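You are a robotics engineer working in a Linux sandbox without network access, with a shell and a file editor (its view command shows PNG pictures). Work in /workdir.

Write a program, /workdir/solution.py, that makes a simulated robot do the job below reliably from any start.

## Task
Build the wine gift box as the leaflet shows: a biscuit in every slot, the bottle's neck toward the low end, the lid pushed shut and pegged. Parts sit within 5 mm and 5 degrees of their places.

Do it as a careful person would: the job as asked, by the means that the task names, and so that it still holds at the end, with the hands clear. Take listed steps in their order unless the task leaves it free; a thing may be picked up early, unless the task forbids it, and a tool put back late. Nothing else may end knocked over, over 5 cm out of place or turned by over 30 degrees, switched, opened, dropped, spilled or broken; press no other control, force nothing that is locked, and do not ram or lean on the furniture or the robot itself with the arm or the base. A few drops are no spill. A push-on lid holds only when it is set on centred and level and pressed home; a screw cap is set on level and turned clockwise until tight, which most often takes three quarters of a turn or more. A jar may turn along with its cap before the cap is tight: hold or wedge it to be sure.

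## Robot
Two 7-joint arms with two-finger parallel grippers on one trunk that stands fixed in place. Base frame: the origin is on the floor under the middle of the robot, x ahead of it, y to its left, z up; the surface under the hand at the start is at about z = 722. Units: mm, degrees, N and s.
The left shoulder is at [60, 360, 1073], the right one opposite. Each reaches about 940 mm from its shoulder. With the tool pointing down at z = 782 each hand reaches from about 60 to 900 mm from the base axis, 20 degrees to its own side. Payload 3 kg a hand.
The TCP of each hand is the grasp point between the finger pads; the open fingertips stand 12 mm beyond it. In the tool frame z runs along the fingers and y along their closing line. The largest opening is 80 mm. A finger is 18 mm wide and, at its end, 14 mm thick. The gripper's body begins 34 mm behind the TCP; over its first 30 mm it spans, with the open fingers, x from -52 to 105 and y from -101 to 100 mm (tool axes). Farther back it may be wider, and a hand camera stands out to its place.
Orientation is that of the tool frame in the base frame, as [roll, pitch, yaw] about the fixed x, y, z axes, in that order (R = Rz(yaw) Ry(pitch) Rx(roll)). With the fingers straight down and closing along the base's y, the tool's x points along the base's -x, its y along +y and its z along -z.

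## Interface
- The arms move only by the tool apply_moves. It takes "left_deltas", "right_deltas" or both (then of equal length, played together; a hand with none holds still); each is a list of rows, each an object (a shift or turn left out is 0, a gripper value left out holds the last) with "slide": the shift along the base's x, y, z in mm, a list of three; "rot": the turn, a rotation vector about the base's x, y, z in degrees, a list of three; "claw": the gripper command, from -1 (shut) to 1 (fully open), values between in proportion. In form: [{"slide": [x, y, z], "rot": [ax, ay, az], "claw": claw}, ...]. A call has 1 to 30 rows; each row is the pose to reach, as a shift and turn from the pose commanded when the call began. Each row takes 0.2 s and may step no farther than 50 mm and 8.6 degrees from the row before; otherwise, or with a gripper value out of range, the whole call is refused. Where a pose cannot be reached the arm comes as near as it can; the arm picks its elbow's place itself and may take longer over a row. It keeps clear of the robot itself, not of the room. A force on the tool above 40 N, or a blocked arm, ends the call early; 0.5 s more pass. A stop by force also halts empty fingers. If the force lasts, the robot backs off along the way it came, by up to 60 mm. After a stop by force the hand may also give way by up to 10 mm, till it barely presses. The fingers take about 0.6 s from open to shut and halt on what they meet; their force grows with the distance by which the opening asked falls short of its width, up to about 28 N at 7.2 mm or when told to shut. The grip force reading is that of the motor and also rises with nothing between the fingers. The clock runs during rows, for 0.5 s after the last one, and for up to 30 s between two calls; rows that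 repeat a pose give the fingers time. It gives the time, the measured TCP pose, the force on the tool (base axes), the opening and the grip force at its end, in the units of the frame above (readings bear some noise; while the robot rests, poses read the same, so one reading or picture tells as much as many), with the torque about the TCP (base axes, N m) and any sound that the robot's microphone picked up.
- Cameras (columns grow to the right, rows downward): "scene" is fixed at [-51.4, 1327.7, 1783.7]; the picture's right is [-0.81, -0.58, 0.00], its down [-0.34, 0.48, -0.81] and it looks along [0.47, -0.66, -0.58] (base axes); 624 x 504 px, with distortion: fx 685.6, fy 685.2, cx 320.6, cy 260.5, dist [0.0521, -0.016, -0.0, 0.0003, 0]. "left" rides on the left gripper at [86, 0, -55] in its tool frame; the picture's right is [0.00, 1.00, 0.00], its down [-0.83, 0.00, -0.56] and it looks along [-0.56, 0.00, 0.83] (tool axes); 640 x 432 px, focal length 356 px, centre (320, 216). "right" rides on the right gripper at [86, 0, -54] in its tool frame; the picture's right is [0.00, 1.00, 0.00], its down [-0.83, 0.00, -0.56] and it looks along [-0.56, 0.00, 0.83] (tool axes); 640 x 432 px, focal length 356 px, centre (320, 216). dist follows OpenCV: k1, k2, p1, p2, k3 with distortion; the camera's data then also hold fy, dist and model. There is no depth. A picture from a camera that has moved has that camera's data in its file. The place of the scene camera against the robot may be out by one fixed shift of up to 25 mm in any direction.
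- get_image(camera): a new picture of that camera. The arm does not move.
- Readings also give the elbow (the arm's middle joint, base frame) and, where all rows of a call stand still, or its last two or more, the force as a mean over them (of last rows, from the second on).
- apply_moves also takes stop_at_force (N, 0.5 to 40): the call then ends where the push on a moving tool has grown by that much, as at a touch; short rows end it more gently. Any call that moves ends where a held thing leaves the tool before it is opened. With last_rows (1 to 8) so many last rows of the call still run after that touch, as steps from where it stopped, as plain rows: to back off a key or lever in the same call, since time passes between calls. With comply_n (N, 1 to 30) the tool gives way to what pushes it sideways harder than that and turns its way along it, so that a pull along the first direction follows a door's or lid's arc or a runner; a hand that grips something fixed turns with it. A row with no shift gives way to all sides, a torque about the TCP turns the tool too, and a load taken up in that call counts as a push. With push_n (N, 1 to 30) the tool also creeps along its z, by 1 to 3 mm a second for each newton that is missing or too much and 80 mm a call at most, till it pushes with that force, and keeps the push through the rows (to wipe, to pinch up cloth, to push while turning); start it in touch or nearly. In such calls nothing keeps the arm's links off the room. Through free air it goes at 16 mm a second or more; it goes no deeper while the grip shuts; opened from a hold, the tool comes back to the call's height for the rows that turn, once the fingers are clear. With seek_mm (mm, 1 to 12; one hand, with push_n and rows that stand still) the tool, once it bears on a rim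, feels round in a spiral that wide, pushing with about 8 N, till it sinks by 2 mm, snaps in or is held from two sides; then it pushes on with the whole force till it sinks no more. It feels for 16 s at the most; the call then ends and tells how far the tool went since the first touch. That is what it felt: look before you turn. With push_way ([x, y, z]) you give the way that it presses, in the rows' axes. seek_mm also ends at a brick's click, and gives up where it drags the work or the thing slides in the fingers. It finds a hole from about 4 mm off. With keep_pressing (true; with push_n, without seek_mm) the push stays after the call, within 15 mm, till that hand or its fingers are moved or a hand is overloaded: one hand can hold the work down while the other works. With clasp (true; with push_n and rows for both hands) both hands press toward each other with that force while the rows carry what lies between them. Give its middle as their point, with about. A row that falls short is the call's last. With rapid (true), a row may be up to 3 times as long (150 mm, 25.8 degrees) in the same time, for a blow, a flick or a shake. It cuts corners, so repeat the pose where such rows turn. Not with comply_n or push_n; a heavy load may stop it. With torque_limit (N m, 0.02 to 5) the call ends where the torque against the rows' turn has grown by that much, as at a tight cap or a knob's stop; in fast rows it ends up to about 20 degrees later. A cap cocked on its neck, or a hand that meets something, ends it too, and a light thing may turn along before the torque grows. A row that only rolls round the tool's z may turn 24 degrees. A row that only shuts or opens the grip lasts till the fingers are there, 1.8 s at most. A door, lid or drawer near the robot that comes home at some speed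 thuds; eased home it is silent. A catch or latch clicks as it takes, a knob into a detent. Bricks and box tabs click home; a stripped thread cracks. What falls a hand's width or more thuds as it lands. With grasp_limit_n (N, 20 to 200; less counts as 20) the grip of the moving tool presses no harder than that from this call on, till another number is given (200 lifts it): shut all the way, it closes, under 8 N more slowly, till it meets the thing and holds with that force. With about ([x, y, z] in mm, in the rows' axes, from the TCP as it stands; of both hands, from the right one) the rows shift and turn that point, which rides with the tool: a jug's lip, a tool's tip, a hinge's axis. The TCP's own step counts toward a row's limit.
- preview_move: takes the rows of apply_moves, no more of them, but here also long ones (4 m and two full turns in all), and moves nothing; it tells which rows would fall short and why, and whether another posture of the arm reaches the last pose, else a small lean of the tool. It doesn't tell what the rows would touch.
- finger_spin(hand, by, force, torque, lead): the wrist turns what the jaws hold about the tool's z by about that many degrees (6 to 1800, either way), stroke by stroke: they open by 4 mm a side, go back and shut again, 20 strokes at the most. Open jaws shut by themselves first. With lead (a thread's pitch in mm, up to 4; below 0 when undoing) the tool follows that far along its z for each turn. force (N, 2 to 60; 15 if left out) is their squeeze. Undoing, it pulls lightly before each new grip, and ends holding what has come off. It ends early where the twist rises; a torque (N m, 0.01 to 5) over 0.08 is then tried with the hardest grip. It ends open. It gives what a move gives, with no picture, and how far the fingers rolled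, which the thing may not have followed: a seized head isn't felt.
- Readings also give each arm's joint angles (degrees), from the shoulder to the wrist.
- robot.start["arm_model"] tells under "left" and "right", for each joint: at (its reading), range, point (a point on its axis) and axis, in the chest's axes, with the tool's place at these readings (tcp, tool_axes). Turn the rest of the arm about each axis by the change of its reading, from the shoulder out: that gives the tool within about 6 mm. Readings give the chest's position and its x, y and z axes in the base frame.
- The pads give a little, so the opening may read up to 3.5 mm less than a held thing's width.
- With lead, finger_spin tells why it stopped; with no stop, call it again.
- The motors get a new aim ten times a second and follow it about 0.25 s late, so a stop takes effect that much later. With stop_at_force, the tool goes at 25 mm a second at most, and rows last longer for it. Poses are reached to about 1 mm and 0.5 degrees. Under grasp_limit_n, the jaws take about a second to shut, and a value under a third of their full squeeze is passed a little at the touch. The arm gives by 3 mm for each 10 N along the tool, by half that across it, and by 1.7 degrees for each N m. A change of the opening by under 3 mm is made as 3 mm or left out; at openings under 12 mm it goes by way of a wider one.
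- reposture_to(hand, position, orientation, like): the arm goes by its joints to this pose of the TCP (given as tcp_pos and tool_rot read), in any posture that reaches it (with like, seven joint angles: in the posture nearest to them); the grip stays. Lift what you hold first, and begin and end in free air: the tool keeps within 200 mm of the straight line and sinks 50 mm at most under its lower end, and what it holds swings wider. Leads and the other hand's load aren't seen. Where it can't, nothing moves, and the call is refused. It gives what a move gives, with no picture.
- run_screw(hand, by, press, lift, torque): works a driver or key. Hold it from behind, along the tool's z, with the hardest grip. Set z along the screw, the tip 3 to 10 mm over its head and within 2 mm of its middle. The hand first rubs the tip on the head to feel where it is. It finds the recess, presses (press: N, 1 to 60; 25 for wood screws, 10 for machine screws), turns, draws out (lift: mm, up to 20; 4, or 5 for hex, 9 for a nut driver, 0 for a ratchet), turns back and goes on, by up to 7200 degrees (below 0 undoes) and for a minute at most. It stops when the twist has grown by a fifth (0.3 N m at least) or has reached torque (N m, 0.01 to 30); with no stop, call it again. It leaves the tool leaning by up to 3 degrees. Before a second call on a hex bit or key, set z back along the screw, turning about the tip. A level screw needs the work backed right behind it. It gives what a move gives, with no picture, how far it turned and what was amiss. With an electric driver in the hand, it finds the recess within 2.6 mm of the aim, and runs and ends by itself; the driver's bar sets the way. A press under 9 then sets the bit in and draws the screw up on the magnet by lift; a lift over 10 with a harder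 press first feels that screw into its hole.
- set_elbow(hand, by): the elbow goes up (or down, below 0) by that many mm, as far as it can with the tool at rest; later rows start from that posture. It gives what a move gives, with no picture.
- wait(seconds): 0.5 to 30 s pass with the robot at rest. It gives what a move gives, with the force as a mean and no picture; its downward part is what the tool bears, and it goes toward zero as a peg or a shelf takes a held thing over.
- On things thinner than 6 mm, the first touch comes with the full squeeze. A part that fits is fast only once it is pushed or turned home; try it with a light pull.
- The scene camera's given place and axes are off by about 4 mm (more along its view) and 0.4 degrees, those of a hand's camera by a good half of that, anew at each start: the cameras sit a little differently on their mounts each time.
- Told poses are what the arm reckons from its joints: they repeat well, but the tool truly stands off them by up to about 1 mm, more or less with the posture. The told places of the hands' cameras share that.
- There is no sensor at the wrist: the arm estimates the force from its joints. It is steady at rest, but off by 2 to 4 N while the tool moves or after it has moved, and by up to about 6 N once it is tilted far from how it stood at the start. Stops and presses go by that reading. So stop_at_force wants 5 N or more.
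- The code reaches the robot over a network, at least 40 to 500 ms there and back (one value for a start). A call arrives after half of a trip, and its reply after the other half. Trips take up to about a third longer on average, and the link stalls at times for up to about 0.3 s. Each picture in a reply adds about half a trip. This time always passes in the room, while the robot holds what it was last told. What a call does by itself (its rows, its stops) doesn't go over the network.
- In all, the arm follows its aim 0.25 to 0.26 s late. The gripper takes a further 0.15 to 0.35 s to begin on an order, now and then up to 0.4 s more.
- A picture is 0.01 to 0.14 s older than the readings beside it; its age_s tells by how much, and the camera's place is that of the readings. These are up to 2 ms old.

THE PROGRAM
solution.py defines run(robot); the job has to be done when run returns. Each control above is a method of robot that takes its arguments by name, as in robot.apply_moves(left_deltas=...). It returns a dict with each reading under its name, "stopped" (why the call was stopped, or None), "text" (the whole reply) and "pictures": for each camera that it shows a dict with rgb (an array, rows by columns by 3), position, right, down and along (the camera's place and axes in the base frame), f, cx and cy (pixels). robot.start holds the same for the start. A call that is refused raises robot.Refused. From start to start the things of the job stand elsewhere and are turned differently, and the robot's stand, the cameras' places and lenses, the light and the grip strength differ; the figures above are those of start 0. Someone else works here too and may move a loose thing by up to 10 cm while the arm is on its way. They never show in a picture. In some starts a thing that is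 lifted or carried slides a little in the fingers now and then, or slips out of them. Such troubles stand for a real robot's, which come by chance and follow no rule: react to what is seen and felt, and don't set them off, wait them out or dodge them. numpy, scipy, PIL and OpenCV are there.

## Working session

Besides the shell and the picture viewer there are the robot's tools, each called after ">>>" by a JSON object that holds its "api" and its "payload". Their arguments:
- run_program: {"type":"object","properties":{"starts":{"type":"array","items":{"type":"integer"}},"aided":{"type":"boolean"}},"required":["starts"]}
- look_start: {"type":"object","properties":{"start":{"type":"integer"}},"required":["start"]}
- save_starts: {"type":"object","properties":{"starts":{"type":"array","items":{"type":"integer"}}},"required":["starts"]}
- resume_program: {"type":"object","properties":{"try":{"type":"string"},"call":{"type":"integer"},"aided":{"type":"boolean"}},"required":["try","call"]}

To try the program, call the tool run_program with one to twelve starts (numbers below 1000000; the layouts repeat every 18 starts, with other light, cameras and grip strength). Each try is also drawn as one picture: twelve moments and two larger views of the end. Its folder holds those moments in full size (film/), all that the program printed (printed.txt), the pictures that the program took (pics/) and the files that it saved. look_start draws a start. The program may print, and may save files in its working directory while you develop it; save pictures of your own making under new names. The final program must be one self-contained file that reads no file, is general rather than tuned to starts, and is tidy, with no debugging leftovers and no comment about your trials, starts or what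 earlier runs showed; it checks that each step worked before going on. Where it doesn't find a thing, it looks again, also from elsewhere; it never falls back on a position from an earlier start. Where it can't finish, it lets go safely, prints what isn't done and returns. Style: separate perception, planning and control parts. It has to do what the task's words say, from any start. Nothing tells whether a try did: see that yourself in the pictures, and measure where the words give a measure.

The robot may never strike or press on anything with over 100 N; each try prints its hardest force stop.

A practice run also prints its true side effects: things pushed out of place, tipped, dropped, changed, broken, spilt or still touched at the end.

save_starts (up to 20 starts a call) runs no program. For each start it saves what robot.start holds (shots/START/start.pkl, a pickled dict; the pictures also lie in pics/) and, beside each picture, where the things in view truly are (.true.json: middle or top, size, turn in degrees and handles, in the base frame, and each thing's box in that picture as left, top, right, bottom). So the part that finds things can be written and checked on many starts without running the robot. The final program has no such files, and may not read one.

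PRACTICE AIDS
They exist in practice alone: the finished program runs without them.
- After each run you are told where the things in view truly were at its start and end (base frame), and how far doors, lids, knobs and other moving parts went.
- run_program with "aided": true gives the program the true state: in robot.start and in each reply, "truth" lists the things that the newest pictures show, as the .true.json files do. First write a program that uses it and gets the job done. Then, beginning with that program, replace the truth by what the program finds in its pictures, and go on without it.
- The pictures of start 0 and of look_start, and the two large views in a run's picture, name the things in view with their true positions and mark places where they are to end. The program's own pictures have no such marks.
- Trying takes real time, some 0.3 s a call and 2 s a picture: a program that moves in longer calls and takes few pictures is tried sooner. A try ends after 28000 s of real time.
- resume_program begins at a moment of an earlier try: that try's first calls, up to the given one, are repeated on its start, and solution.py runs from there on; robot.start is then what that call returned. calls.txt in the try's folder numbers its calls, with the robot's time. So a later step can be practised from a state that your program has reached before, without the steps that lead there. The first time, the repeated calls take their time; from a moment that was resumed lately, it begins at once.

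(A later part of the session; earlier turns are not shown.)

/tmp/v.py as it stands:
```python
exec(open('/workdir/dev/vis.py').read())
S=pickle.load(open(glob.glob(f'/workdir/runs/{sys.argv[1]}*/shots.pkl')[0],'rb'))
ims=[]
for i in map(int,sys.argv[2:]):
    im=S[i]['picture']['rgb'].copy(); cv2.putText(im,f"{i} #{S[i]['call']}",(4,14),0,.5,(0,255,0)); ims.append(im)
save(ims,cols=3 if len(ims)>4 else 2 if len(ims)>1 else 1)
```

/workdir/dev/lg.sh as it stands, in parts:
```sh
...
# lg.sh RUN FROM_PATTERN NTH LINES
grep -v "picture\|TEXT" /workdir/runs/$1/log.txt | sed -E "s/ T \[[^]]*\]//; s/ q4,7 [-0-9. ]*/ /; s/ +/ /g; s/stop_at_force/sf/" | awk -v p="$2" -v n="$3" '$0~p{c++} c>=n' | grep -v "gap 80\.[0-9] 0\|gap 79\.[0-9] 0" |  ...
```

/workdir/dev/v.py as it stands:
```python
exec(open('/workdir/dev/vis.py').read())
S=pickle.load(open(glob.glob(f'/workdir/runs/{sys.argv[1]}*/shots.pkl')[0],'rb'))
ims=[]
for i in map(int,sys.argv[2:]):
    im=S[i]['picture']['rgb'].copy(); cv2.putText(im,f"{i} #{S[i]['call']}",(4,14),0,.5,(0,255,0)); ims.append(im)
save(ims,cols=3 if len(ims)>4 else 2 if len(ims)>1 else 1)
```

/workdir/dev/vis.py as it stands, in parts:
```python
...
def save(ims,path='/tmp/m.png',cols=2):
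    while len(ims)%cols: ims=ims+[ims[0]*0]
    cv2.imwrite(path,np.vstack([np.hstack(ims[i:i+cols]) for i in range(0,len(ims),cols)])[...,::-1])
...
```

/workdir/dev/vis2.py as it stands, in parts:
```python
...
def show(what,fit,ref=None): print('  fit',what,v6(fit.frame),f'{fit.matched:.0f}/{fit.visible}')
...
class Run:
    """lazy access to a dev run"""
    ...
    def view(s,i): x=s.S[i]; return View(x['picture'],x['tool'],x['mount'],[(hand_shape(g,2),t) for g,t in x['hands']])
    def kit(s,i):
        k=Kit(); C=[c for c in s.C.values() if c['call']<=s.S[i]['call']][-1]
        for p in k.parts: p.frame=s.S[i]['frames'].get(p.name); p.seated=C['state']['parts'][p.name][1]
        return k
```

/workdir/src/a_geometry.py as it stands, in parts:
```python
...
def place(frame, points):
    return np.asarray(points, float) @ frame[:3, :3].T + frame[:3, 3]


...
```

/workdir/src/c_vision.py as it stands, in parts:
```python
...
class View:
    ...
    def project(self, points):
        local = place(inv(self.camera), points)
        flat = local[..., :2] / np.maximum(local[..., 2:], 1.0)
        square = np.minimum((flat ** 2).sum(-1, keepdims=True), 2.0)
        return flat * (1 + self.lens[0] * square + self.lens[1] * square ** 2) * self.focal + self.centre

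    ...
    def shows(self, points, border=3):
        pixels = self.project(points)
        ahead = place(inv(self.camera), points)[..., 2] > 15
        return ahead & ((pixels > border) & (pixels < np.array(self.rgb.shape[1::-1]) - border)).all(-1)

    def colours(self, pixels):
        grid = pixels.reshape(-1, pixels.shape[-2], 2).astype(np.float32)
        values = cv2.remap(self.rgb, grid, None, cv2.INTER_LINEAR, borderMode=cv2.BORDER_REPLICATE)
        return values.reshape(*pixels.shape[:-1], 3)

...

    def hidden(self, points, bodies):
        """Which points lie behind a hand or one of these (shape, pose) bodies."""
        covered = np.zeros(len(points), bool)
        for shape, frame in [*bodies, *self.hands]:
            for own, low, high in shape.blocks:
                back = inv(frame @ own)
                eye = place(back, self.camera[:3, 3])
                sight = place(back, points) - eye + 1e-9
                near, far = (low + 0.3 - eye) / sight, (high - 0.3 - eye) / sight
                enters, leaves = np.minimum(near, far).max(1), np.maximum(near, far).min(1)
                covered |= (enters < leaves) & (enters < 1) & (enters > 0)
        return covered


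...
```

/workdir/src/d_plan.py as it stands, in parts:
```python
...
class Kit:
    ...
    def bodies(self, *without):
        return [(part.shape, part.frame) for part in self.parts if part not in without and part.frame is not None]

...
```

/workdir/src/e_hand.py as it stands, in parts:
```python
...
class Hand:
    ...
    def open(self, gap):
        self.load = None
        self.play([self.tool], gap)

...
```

```bash
cd /workdir
for s in 48 53; do echo == $s; grep "DROP\|>>\|^grip\|drag\|== \|fit find\|fit peg\|picture" runs/051_start$s/log.txt | sed -E "s/ +/ /g" | awk '/DROP peg/{p=1} p' | cut -c1-130 | head -24; done; for s in 51 50 47; do echo == $s; grep "DROP\|>>\|^grip\|drag\|== \|fit find\|truth" runs/051_start$s/log.txt | sed -E "s/ +/ /g" | awk '/DROP/{p=1} p' | grep -v "^ truth" | cut -c1-130 | head -16; done
```

```text
== 48
 DROP peg [745.69 96.31 855.82 0.2 -0.1 -0.2 ]
>> Trying again: the peg slipped out of the fingers.
#547 picture 149 left
#550 picture 150 left
 fit peg [719.95 108.53 830.41 0. -0. 0. ] 15/40
 fit peg lying [719. 111.42 863.12 0. 0. -83.57] 21/43
#553 picture 151 left
#556 picture 152 left
 fit peg [0. 0. 0. 0. 0. 0.] 0/0
 fit peg lying [0. 0. 0. 0. 0. 0.] 0/0
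#559 picture 153 left
#562 picture 154 left
 fit peg [0. 0. 0. 0. 0. 0.] 0/0
 fit peg lying [0. 0. 0. 0. 0. 0.] 0/0
#564 picture 155 left
#566 picture 156 left
#569 picture 157 left
#572 picture 158 left
 fit peg [0. 0. 0. 0. 0. 0.] 0/0
 fit peg lying [0. 0. 0. 0. 0. 0.] 0/0
#574 picture 159 left
#577 picture 160 left
#580 picture 161 left
 fit peg [0. 0. 0. 0. 0. 0.] 0/0
== 53
 DROP peg [756.99 115.48 862.49 0.09 0.2 -6.46]
>> Trying again: the peg slipped out of the fingers.
#565 picture 151 left
#568 picture 152 left
 fit peg [736.1 114.07 817.75 -0. -0. -0. ] 18/38
 fit peg lying [742.05 112.92 841.03 0. -0. 168.53] 27/39
grip peg [742.05 112.92 856.63 -0. 0. -11.47] [722.69 327.44 865.98 -63.28 -89.71 -26.67]
#576 picture 153 left
 fit peg [-0.27 -0.11 0.08 0. 0. 0.03] 12/20
#592 picture 154 left
#595 picture 155 left
 fit peg [716.19 278.19 839.28 0. -0. -0. ] 15/40
 fit peg lying [722.78 280.14 849.56 -0. -0. 30.47] 20/44
#597 picture 156 left
#599 picture 157 left
#602 picture 158 left
#605 picture 159 left
 fit peg [0. 0. 0. 0. 0. 0.] 0/0
 fit peg lying [0. 0. 0. 0. 0. 0.] 0/0
#607 picture 160 left
#609 picture 161 left
#611 picture 162 left
>> Stopped: the peg was not found. Not done: peg, last_check.
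== 51
 DROP neck yoke [786.96 324.59 870.94 0.3 -0. 0.2 ]
>> Trying again: the neck yoke slipped out of the fingers.
 fit find neck yoke [923.99 224.81 723.06 1.43 -0.6 -78.31] 62/77
 fit find neck yoke [909.82 227.1 764.37 22.51 3.92 98.3 ] 37/45
>> Trying again: there is no way to take the neck yoke.
 fit find neck yoke [912.6 211.62 733.23 0.57 0.62 101.78] 71/113
 fit find neck yoke [1005.17 134.37 738.11 -7.02 6.46 95.85] 115/184
>> Trying again: there is no way to take the neck yoke.
 fit find neck yoke [916.53 152.33 735.87 -0.21 -0.65 -78.54] 61/76
 fit find neck yoke [789.34 112.63 754.34 44.88 0.05 90.45] 70/108
>> Trying again: there is no way to take the neck yoke.
 fit find neck yoke [934.75 165.58 719.95 -1.13 1.05 101.15] 73/111
 fit find neck yoke [1003.37 131.58 727.82 25.61 3.02 98.88] 112/145
>> Trying again: there is no way to take the neck yoke.
 fit find neck yoke [916.1 170.8 733.17 0.1 -0.3 -78.04] 49/59
 fit find neck yoke [791.68 114.54 755.65 1.63 1.19 89.21] 76/116
== 50
 DROP body yoke [655.12 543.39 869.22 -0. -0.1 -0.2 ]
>> Trying again: the body yoke slipped out of the fingers.
 fit find body yoke [650.97 555.72 734.82 0.65 0.22 0.43] 76/80
 fit find body yoke [ 716.22 559.12 745.54 -2.26 -1.19 -179.18] 63/120
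grip body yoke [618.13 555.01 775.95 0.65 0.22 0.43] [745.53 263.4 792.02 0. -0. -0.13]
== body_yoke at call 372 t=700.1 real 810
grip neck yoke [772.1 555.7 790.53 0. 0. -0.06] [749.74 119.05 808.09 0. -0. 0.03]
== neck_yoke at call 427 t=808.2 real 960
grip bottle [682.55 -24.21 776.53 0. 0. -0.06] [776.74 231.18 800.17 0. 0. -89.91]
 DROP bottle [749.2 30.11 897.95 -0.2 -0.3 -25.6 ]
>> Trying again: the bottle slipped out of the fingers.
 fit find bottle [731.21 17.31 773.49 0.03 -3.84 -13.23] 82/101
>> Trying again: there is no way to take the bottle.
 fit find bottle [732.21 17.27 772.83 11.05 -4.72 -13.48] 89/104
>> Trying again: there is no way to take the bottle.
 fit find bottle [731.45 17.06 773.85 0.04 -4.07 -13.24] 91/103
== 47
 DROP body yoke [649.6 554.71 796.34 0.1 -0. -0.1 ]
>> Trying again: the body yoke slipped out of the fingers.
 fit find body yoke [652.46 554.8 734.3 0.15 -0.53 -0.54] 74/79
 fit find body yoke [ 788.71 565.59 745.66 8.63 -2.28 -179.57] 57/99
grip body yoke [619.08 555. 774.99 0.15 -0.53 -0.54] [746.1 262.33 792.88 -0. -0. -0.2 ]
>> Trying again: the body yoke slipped out of the fingers.
 fit find body yoke [743.29 355.32 872.81 5.14 1.47 0.94] 33/96
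 fit find body yoke [775.4 259.44 755.45 -0.55 -0.55 89.28] 36/42
>> Trying again: there is no way to take the body yoke.
 fit find body yoke [771.38 262.04 755.03 -0.18 0.42 90.26] 39/100
 fit find body yoke [723.12 383.73 748.04 35.92 -3.6 12.27] 36/87
 fit find body yoke [770.78 262.59 755.32 6.74 -0.55 89.8 ] 66/138
 fit find body yoke [922.3 280.53 744.89 31.12 -8.47 84.33] 22/39
 fit find body yoke [777.43 264.87 754.2 6.25 -0.55 89.53] 90/191
 fit find body yoke [696.99 252.91 748.47 -8.28 3.06 89.15] 75/131
 fit find body yoke [776.98 265.53 755.11 6.27 -0.77 89.79] 103/205
```

```bash
cd /workdir && python3 dev/v.py 051_start48 149 150 && cp /tmp/v.png /tmp/a.png 2>/dev/null; grep -n "def save" -A8 dev/vis.py; grep "picture\|DROP\|slipped" runs/051_start51/log.txt | awk '/DROP/{p=1} p' | head -5;  grep "picture\|slipped" runs/051_start47/log.txt | awk '/slipped/{p++} p>1' | head -4; grep "picture\|slipped\|fit find" runs/051_start46/log.txt | awk '/slipped/{p++} p>0' | head -6 | cut -c1-140;  grep "picture\|slipped" runs/051_start49/log.txt | awk '/slipped/{p++} p>0' | head -4
```

```text
25:def save(ims,path='/tmp/m.png',cols=2):
26-    while len(ims)%cols: ims=ims+[ims[0]*0]
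27-    cv2.imwrite(path,np.vstack([np.hstack(ims[i:i+cols]) for i in range(0,len(ims),cols)])[...,::-1])
28-def v6(T): return np.r_[T[:3,3],Rotation.from_matrix(T[:3,:3]).as_euler('xyz',degrees=True)]
29-KIT=dict(board=(BOARD,pose(725,190,734)),bottom=(BOTTOM,pose(800,190,752,yaw=-90)),s1=(SIDE,pose(725,385.5,734)),s2=(SIDE,pose(725,440.5,734)),tall=(TALL_END,pose(650,498,734)),low=(LOW_END,pose(800,498,734)),by=(BODY_YOKE,pose(650,555,734)),ny=(NECK_YOKE,pose(800,555,734)),bottle=(BOTTLE,pose(725,-25,769)),lid=(LID,pose(725,-145,748)),**{'b%d'%k:(BISCUIT,pose(675,135+34*k,749)) for k in range(6)})
30-def rest(n): return [v for k,v in KIT.items() if k!=n]
31-def views(run):
32-    S=pickle.load(open(glob.glob(f'/workdir/runs/{run}*/shots.pkl' if '_' not in run else f'/workdir/runs/{run}/shots.pkl')[0],'rb'))
33-    return [View(s['picture'],s['tool'],s['mount'],[(hand_shape(g,2),t) for g,t in s.get('hands',[(s['gap'],s['tool'])])]) for s in S],S
   DROP neck yoke [786.96 324.59 870.94   0.3   -0.     0.2 ]
>> Trying again: the neck yoke slipped out of the fingers.
#369 picture 108 left
#372 picture 109 left
#376 picture 110 left
>> Trying again: the body yoke slipped out of the fingers.
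#357 picture 101 left
#360 picture 102 left
#364 picture 103 left
>> Trying again: the body yoke slipped out of the fingers.
#331 picture 94 left
#334 picture 95 left
   fit find body yoke [744.03 345.64 875.     1.76   1.74   0.82] 33/96
   fit find body yoke [699.17 284.07 766.3   44.88   1.    91.83] 56/128
#337 picture 96 left
>> Trying again: the near side slipped out of the fingers.
#227 picture 55 left
#230 picture 56 left
#233 picture 57 left
```

```bash
cd /workdir && cat > dev/mm2.py <<'E'
"""mm2.py RUN:idx ... -> /tmp/m.png (3 columns, 0.75 scale)"""
import sys,pickle,cv2,numpy as np
ims=[];C={}
for a in sys.argv[1:]:
    r,i=a.split(':')
    if r not in C: C[r]=pickle.load(open(f'/workdir/runs/{r}/shots.pkl','rb'))
    im=cv2.resize(C[r][int(i)]['picture']['rgb'],None,fx=.75,fy=.75,interpolation=cv2.INTER_AREA); cv2.putText(im,a,(4,14),0,.5,(0,255,0)); ims.append(im)
while len(ims)%3: ims.append(ims[0]*0)
cv2.imwrite('/tmp/m.png',np.vstack([np.hstack(ims[i:i+3]) for i in range(0,len(ims),3)])[...,::-1])
E
python3 dev/mm2.py 051_start48:149 051_start48:150 051_start53:154 051_start51:108 051_start47:101 051_start47:102 051_start46:94 051_start49:55 051_start49:56
```

```text
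(no output)
```

View /tmp/m.png

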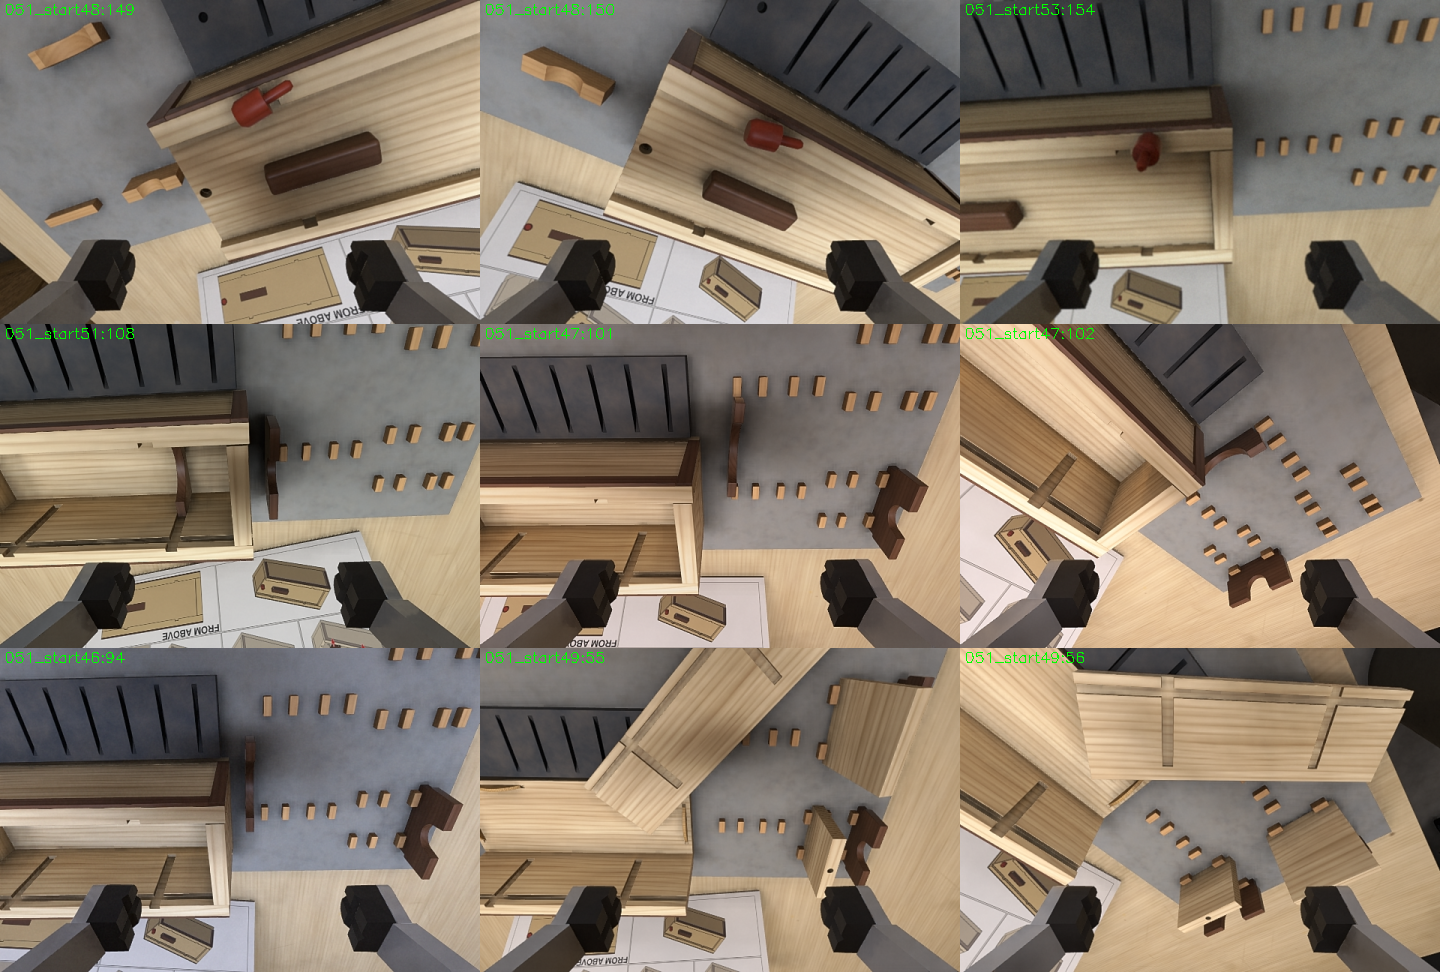

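```bash
cd /workdir && cat > /tmp/t.py <<'E'
import sys,pickle,cv2,numpy as np
ims=[];C={}
for a in "051_start51:108 051_start51:109 051_start47:101 051_start47:102 051_start46:94 051_start46:95".split():
    r,i=a.split(':')
    if r not in C: C[r]=pickle.load(open(f'/workdir/runs/{r}/shots.pkl','rb'))
    rgb=C[r][int(i)]['picture']['rgb'].astype(np.float32)
    R,G,B=np.moveaxis(cv2.GaussianBlur(rgb,(0,0),0.8)+6,-1,0)
    m=np.clip((R/G-1.0)*400,0,255)
    im=cv2.resize(np.dstack([m]*3).astype(np.uint8),None,fx=.75,fy=.75,interpolation=cv2.INTER_AREA); cv2.putText(im,a,(4,14),0,.5,(0,255,0)); ims.append(im)
cv2.imwrite('/tmp/m.png',np.vstack([np.hstack(ims[i:i+3]) for i in range(0,len(ims),3)])[...,::-1])
E
python3 /tmp/t.py
cat > /tmp/t2.py <<'E'
exec(open('/workdir/dev/vis2.py').read())
# colour samples of known faces in overview/calibration pictures
def sample(v,k,part,pts):
    P=place(part.frame,pts); ok=v.shows(P,5)&~v.hidden(P,k.bodies())
    return v.colours(v.project(P[ok])[None])[0] if ok.any() else np.zeros((0,3))
for run in sorted(glob.glob('/workdir/runs/051*')+glob.glob('/workdir/runs/038*')):
    run=run.split('/')[-1]; R=Run(run); out={}
    first=[c for c in R.C.values() if c['label']=='near_side']
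    if not first: continue
    for i,s in enumerate(R.S):
        if s['hand']!='left' or s['call']<first[0]['call'] or s['call']>first[0]['call']+90: continue
        k=R.kit(i); v=R.view(i)
        for name,part,pts in (('walnut',k.yokes[1],[(x,y,z) for x in(-35,-25,25,35) for y in(-4.6,4.6) for z in(20,30)]),('pine',k.sides[0],[(x,7.6,z) for x in(-100,-30,0,30,100) for z in(20,40,60)]),('pineout',k.sides[1],[(x,-7.6,z) for x in(-100,-30,0,30,100) for z in(20,40,60)]),('board',k.board,[(x,y,.1) for x in(-130,0,130) for y in(160,220,280)])):
            out.setdefault(name,[]).append(sample(v,k,part,pts))
    t=run[-7:]
    for n,c in out.items():
        c=np.concatenate(c)
        if len(c): t+=f" | {n} G{np.percentile(c[:,1],[10,90]).round().astype(int)} r/g{np.percentile((c[:,0]+6)/(c[:,1]+6),[10,90])}"
    print(t)
E
python3 /tmp/t2.py
```

```text
tart105 | walnut G[22 83] r/g[1.18 1.48] | pine G[69 98] r/g[1.26 1.33] | pineout G[51 78] r/g[1.21 1.28] | board G[ 86 140] r/g[1.04 1.07]
start81 | walnut G[ 23 123] r/g[1.1  1.43] | pine G[64 98] r/g[1.21 1.28] | pineout G[55 86] r/g[1.16 1.24] | board G[ 82 132] r/g[1.   1.03]
start82 | walnut G[23 40] r/g[1.2  1.52] | pine G[65 97] r/g[1.22 1.29] | pineout G[47 60] r/g[1.2  1.26] | board G[ 88 156] r/g[1.   1.03]
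start83 | walnut G[ 19 141] r/g[1.13 1.47] | pine G[ 67 102] r/g[1.23 1.3 ] | pineout G[48 77] r/g[1.17 1.26] | board G[ 80 133] r/g[1.01 1.04]
start84 | walnut G[ 19 122] r/g[1.12 1.42] | pine G[66 97] r/g[1.2  1.28] | pineout G[64 81] r/g[1.15 1.19] | board G[ 76 129] r/g[1.   1.03]
start85 | walnut G[ 21 132] r/g[1.15 1.45] | pine G[66 93] r/g[1.22 1.3 ] | pineout G[61 84] r/g[1.15 1.23] | board G[ 86 131] r/g[1.01 1.04]
start86 | walnut G[20 60] r/g[1.22 1.49] | pine G[ 68 106] r/g[1.24 1.3 ] | pineout G[ 56 104] r/g[1.19 1.32] | board G[ 83 128] r/g[1.03 1.06]
start87 | walnut G[26 66] r/g[1.12 1.41] | pine G[ 74 109] r/g[1.22 1.28] | pineout G[61 83] r/g[1.16 1.21] | board G[ 84 158] r/g[1.01 1.03]
start88 | walnut G[ 21 155] r/g[1.15 1.53] | pine G[ 77 105] r/g[1.21 1.29] | pineout G[57 97] r/g[1.16 1.26] | board G[ 90 144] r/g[1.01 1.03]
start89 | walnut G[22 66] r/g[1.07 1.37] | pine G[66 99] r/g[1.15 1.2 ] | pineout G[53 72] r/g[1.1  1.15] | board G[ 78 143] r/g[0.95 0.97]
start90 | walnut G[21 77] r/g[1.23 1.53] | pine G[68 98] r/g[1.23 1.35] | pineout G[65 92] r/g[1.15 1.26] | board G[ 77 134] r/g[1.05 1.08]
start91 | walnut G[ 26 146] r/g[1.07 1.46] | pine G[ 81 123] r/g[1.2  1.27] | pineout G[62 91] r/g[1.15 1.23] | board G[ 96 167] r/g[0.99 1.02]
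start46 | walnut G[25 58] r/g[1.1  1.37] | pine G[ 73 117] r/g[1.17 1.24] | pineout G[ 62 100] r/g[1.14 1.22] | board G[ 87 138] r/g[0.97 1.  ]
start47 | walnut G[20 92] r/g[1.23 1.52] | pine G[ 80 113] r/g[1.28 1.34] | pineout G[ 60 100] r/g[1.23 1.32] | board G[ 86 156] r/g[1.05 1.08]
start48 | walnut G[19 39] r/g[1.18 1.43] | pine G[ 71 103] r/g[1.21 1.26] | pineout G[52 73] r/g[1.18 1.23] | board G[ 84 142] r/g[0.99 1.01]
start50 | walnut G[ 28 123] r/g[1.08 1.44] | pine G[ 91 129] r/g[1.23 1.29] | pineout G[66 94] r/g[1.19 1.25] | board G[113 189] r/g[1.01 1.04]
start51 | walnut G[ 27 112] r/g[1.09 1.4 ] | pine G[ 74 107] r/g[1.19 1.26] | pineout G[56 79] r/g[1.12 1.18] | board G[ 89 152] r/g[0.99 1.01]
start52 | walnut G[15 59] r/g[1.17 1.46] | pine G[62 93] r/g[1.2  1.27] | pineout G[50 79] r/g[1.15 1.22] | board G[ 73 120] r/g[1.   1.02]
start53 | walnut G[18 68] r/g[1.16 1.43] | pine G[67 95] r/g[1.19 1.25] | pineout G[57 79] r/g[1.11 1.2 ] | board G[ 82 132] r/g[0.98 1.01]
```

View /tmp/m.png

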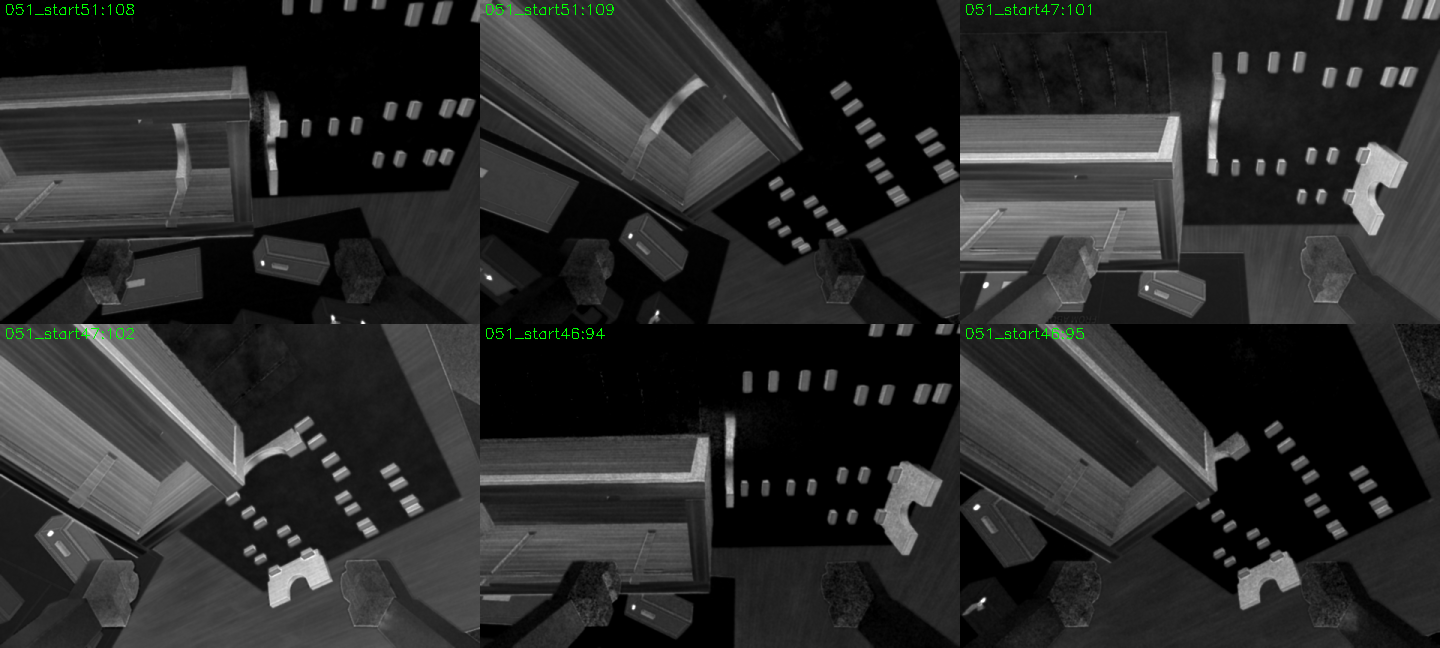

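```bash
cd /workdir && python3 - <<'E'
def sub(p,a,b):
    s=open(p).read(); assert s.count(a)==1,(p,a,s.count(a)); open(p,'w').write(s.replace(a,b))
p='src/c_vision.py'
sub(p,'''    def hidden(self, points, bodies):''','''    def ruddy(self):
        """The view with a picture in which only walnut and red things show."""
        view = copy(self)
        red, green, _ = np.moveaxis(cv2.GaussianBlur(self.rgb, (0, 0), 0.7), -1, 0)
        view.rgb = np.dstack([np.clip(60000 * (red - green) / (green + 6) / (green + 40) - 130, 0, 150) + 60] * 3)
        return view

    def hidden(self, points, bodies):''')
E
cat > /tmp/t.py <<'E'
exec(open('/workdir/dev/vis2.py').read())
ims=[];C={}
for a in "051_start51:108 051_start51:110 051_start47:101 051_start47:102 051_start46:94 051_start46:96 051_start53:151 051_start53:152 051_start48:149".split():
    r,i=a.split(':')
    if r not in C: C[r]=Run(r)
    im=cv2.resize(C[r].view(int(i)).ruddy().rgb.astype(np.uint8),None,fx=.75,fy=.75,interpolation=cv2.INTER_AREA); cv2.putText(im,a,(4,14),0,.5,(0,255,0)); ims.append(im)
save(ims,cols=3)
E
python3 /tmp/t.py
```

```text
(no output)
```

View /tmp/m.png

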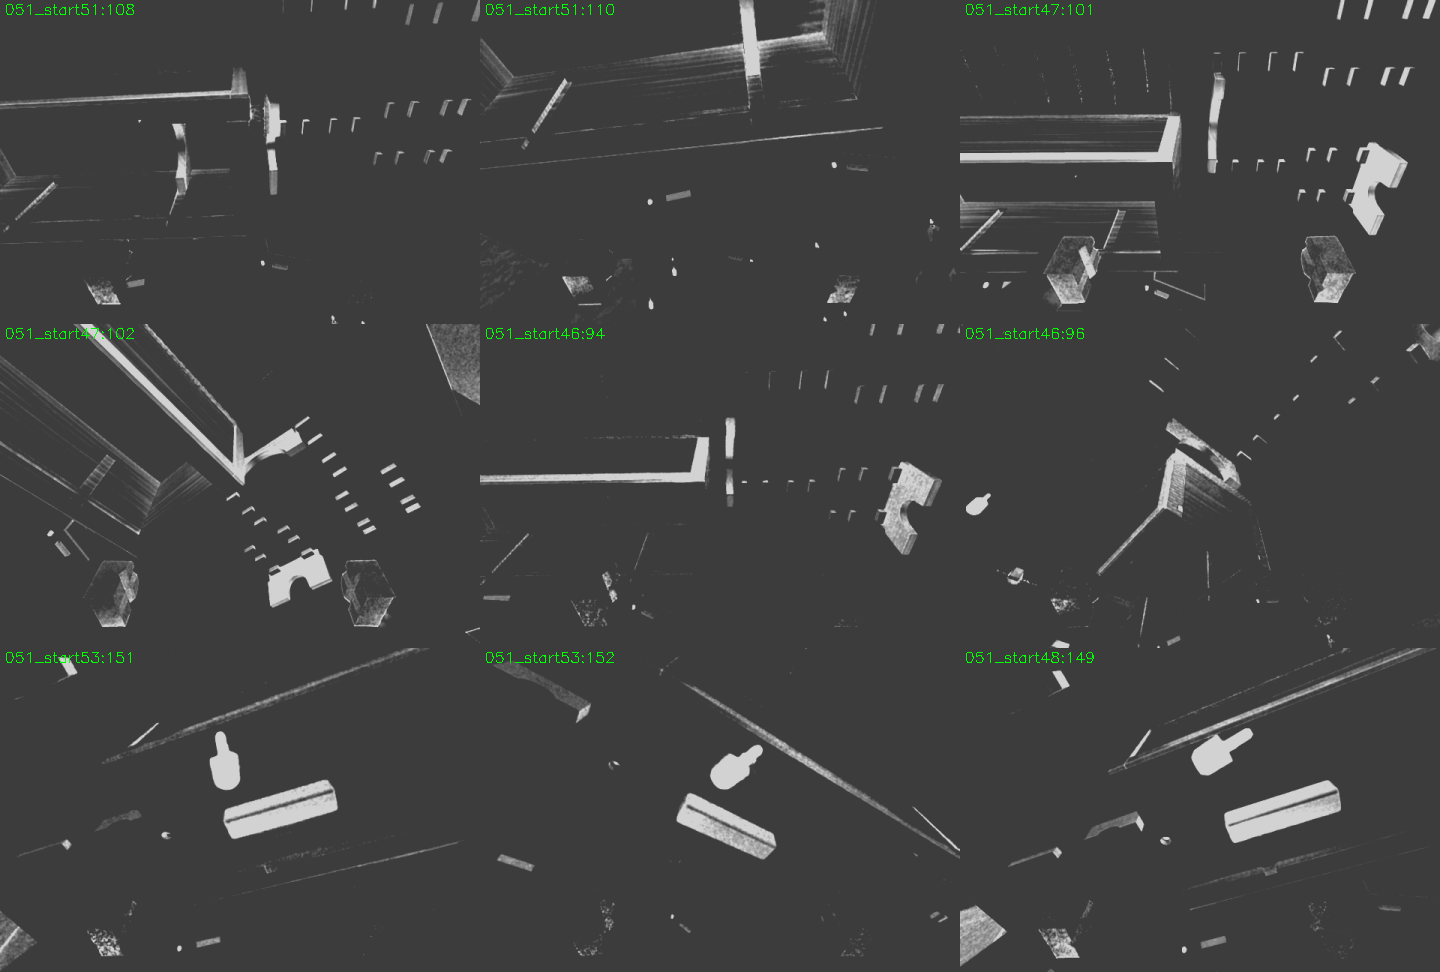

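```bash
cd /workdir; ls; wc -l src/*.py old/final_048.py solution.py; diff -rq src old/src_ctx12a
```

```text
dev
old
pics
runs
shots
solution.py
src
start0
    83 src/a_geometry.py
   314 src/b_shapes.py
   377 src/c_vision.py
   347 src/d_plan.py
   143 src/e_hand.py
   257 src/f_eyes.py
   287 src/g_fitting.py
   225 src/h_job.py
  1996 old/final_048.py
  2140 solution.py
  6169 total
Files src/b_shapes.py and old/src_ctx12a/b_shapes.py differ
Files src/c_vision.py and old/src_ctx12a/c_vision.py differ
Files src/d_plan.py and old/src_ctx12a/d_plan.py differ
```

```bash
cd /workdir; diff -ru old/src_ctx12a src
```

```text
diff -ru old/src_ctx12a/b_shapes.py src/b_shapes.py
--- old/src_ctx12a/b_shapes.py	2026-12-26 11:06:17.585073540 +0000
+++ src/b_shapes.py	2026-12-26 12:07:37.682568821 +0000
@@ -128,7 +128,7 @@
 
 # The box's frame lies in the middle of the bottom's top face, with x toward the low end.
 BOARD_THICKNESS, BOTTOM_THICKNESS, RACK_HEIGHT, HOLDER_HEIGHT = 12.0, 18.0, 16.0, 10.0
-HALF_LENGTH, HALF_WIDTH, LID_HALF_LENGTH = 143.0, 61.0, 135.0
+HALF_LENGTH, HALF_WIDTH, LID_HALF_LENGTH, BOARD_HALF_WIDTH = 143.0, 61.0, 135.0, 160.0
 SIDE_Y, SIDE_SLOT_X, END_X, YOKE_X = 53.5, 85.0, 135.5, 72.0
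 RIM_Z, EAR_Z, GROOVE_Z, BISCUIT_Z, SLOT_DEPTH = 90.0, 14.7, (74.8, 82.0), 10.5, 12.5
 PIN_LENGTH, PEG_HEAD, PEG_LENGTH, PEG_HOLE = 15.0, 24.0, 33.0, (-50.0, -100.0)
@@ -136,8 +136,8 @@
 
 def board_shape():
     shape = Shape(piece=16.0)
-    shape.top(span(160), span(400), 0, DARK)
-    shape.block(span(160), span(400), (-BOARD_THICKNESS, 0))
+    shape.top(span(BOARD_HALF_WIDTH), span(400), 0, DARK)
+    shape.block(span(BOARD_HALF_WIDTH), span(400), (-BOARD_THICKNESS, 0))
     shape.top(span(38, -50), span(130, 5), RACK_HEIGHT, DARK)
     shape.disc(*PEG_HOLE, RACK_HEIGHT, 3.5, DARK)
     shape.block(span(38, -50), span(130, 5), (0, RACK_HEIGHT))
diff -ru old/src_ctx12a/c_vision.py src/c_vision.py
--- old/src_ctx12a/c_vision.py	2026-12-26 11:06:17.585099191 +0000
+++ src/c_vision.py	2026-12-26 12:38:59.752300528 +0000
@@ -56,6 +56,13 @@
         view.rgb = np.dstack([100 * red / blue] * 3)
         return view
 
+    def ruddy(self):
+        """The view with a picture in which only walnut and red things show."""
+        view = copy(self)
+        red, green, _ = np.moveaxis(cv2.GaussianBlur(self.rgb, (0, 0), 0.7), -1, 0)
+        view.rgb = np.dstack([np.clip(60000 * (red - green) / (green + 6) / (green + 40) - 130, 0, 150) + 60] * 3)
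+        return view
+
     def hidden(self, points, bodies):
         """Which points lie behind a hand or one of these (shape, pose) bodies."""
         covered = np.zeros(len(points), bool)
diff -ru old/src_ctx12a/d_plan.py src/d_plan.py
--- old/src_ctx12a/d_plan.py	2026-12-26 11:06:17.585182840 +0000
+++ src/d_plan.py	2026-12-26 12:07:37.682015879 +0000
@@ -299,15 +299,16 @@
                         yield where, part.frame @ pose(yaw=turn - spin), pose(yaw=spin) @ grip
 
     def hindrances(self, arm, part, where):
-        """The loose parts that have to be set aside, and can be, before the hand has room to take this part."""
+        """The loose parts that have to be set aside, and can be, before the hand has room to take this part there."""
         places = self.perches(part) if part.fallen else [where]
         if any(self.grips(arm, part, places)):
             return []
         loose = [other for other in self.plates if other is not part and not other.seated]
-        needed = place(moved(part.frame, 3 * Z), part.shape.hull(3))
+        needed, margin = place(moved(part.frame, 3 * Z), part.shape.hull(3)), 40
         for _, frame, grip in islice(self.grips(arm, part, places, *loose), 1):
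-            needed = place(frame @ grip, hand_shape(part.opening).hull())
-        return [other for other in loose if headroom(needed, [(other.shape, other.frame)], 2) < 0.8
+            frames = [frame] if part.fallen else [frame, self.target(part, where, where.release)]
+            needed, margin = np.concatenate([place(one @ grip, hand_shape(part.opening).hull()) for one in frames]), 2
+        return [other for other in loose if headroom(needed, [(other.shape, other.frame)], margin) < 0.8
                 and any(self.grips("left", other, [self.shelf(other, other.frame)]))]
 
     def drags(self, part):
@@ -319,8 +320,10 @@
         for length, bearing in product((12, 20, 30, 45, 60), range(0, 360, 30)):
             shift = length * flat[:3, :3] @ pose(yaw=bearing)[:3, 0]
             passed = [moved(part.frame, share * shift) for share in np.arange(length, 0, -6) / length]
-            reached = (replace(part, frame=moved(flat, shift + 2 * way)) for way in (X, -X, Y, -Y))
-            if (all(headroom(place(frame, outline), others, 0) > -2.5 for frame in (moved(flat, shift), *passed))
+            goal = moved(flat, shift)
+            reached = (replace(part, frame=moved(goal, 2 * way)) for way in (X, -X, Y, -Y))
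+            if (offset(self.board.frame, goal)[0] > -BOARD_HALF_WIDTH       # the table's edge is near on that side
+                    and all(headroom(place(frame, outline), others, 0) > -2.5 for frame in (goal, *passed))
                     and all(any(self.grips("left", drawn, perches, part)) for drawn in reached)):
                 for lean, spot, yaw in product(LEANS[:5], spots[::-1], (0, -30, 30, -60, 60, -90, 90, -135, -180)):
                     tool = leaned(tool_pose(*(spot + 12 * Z), yaw), lean, 0)
```

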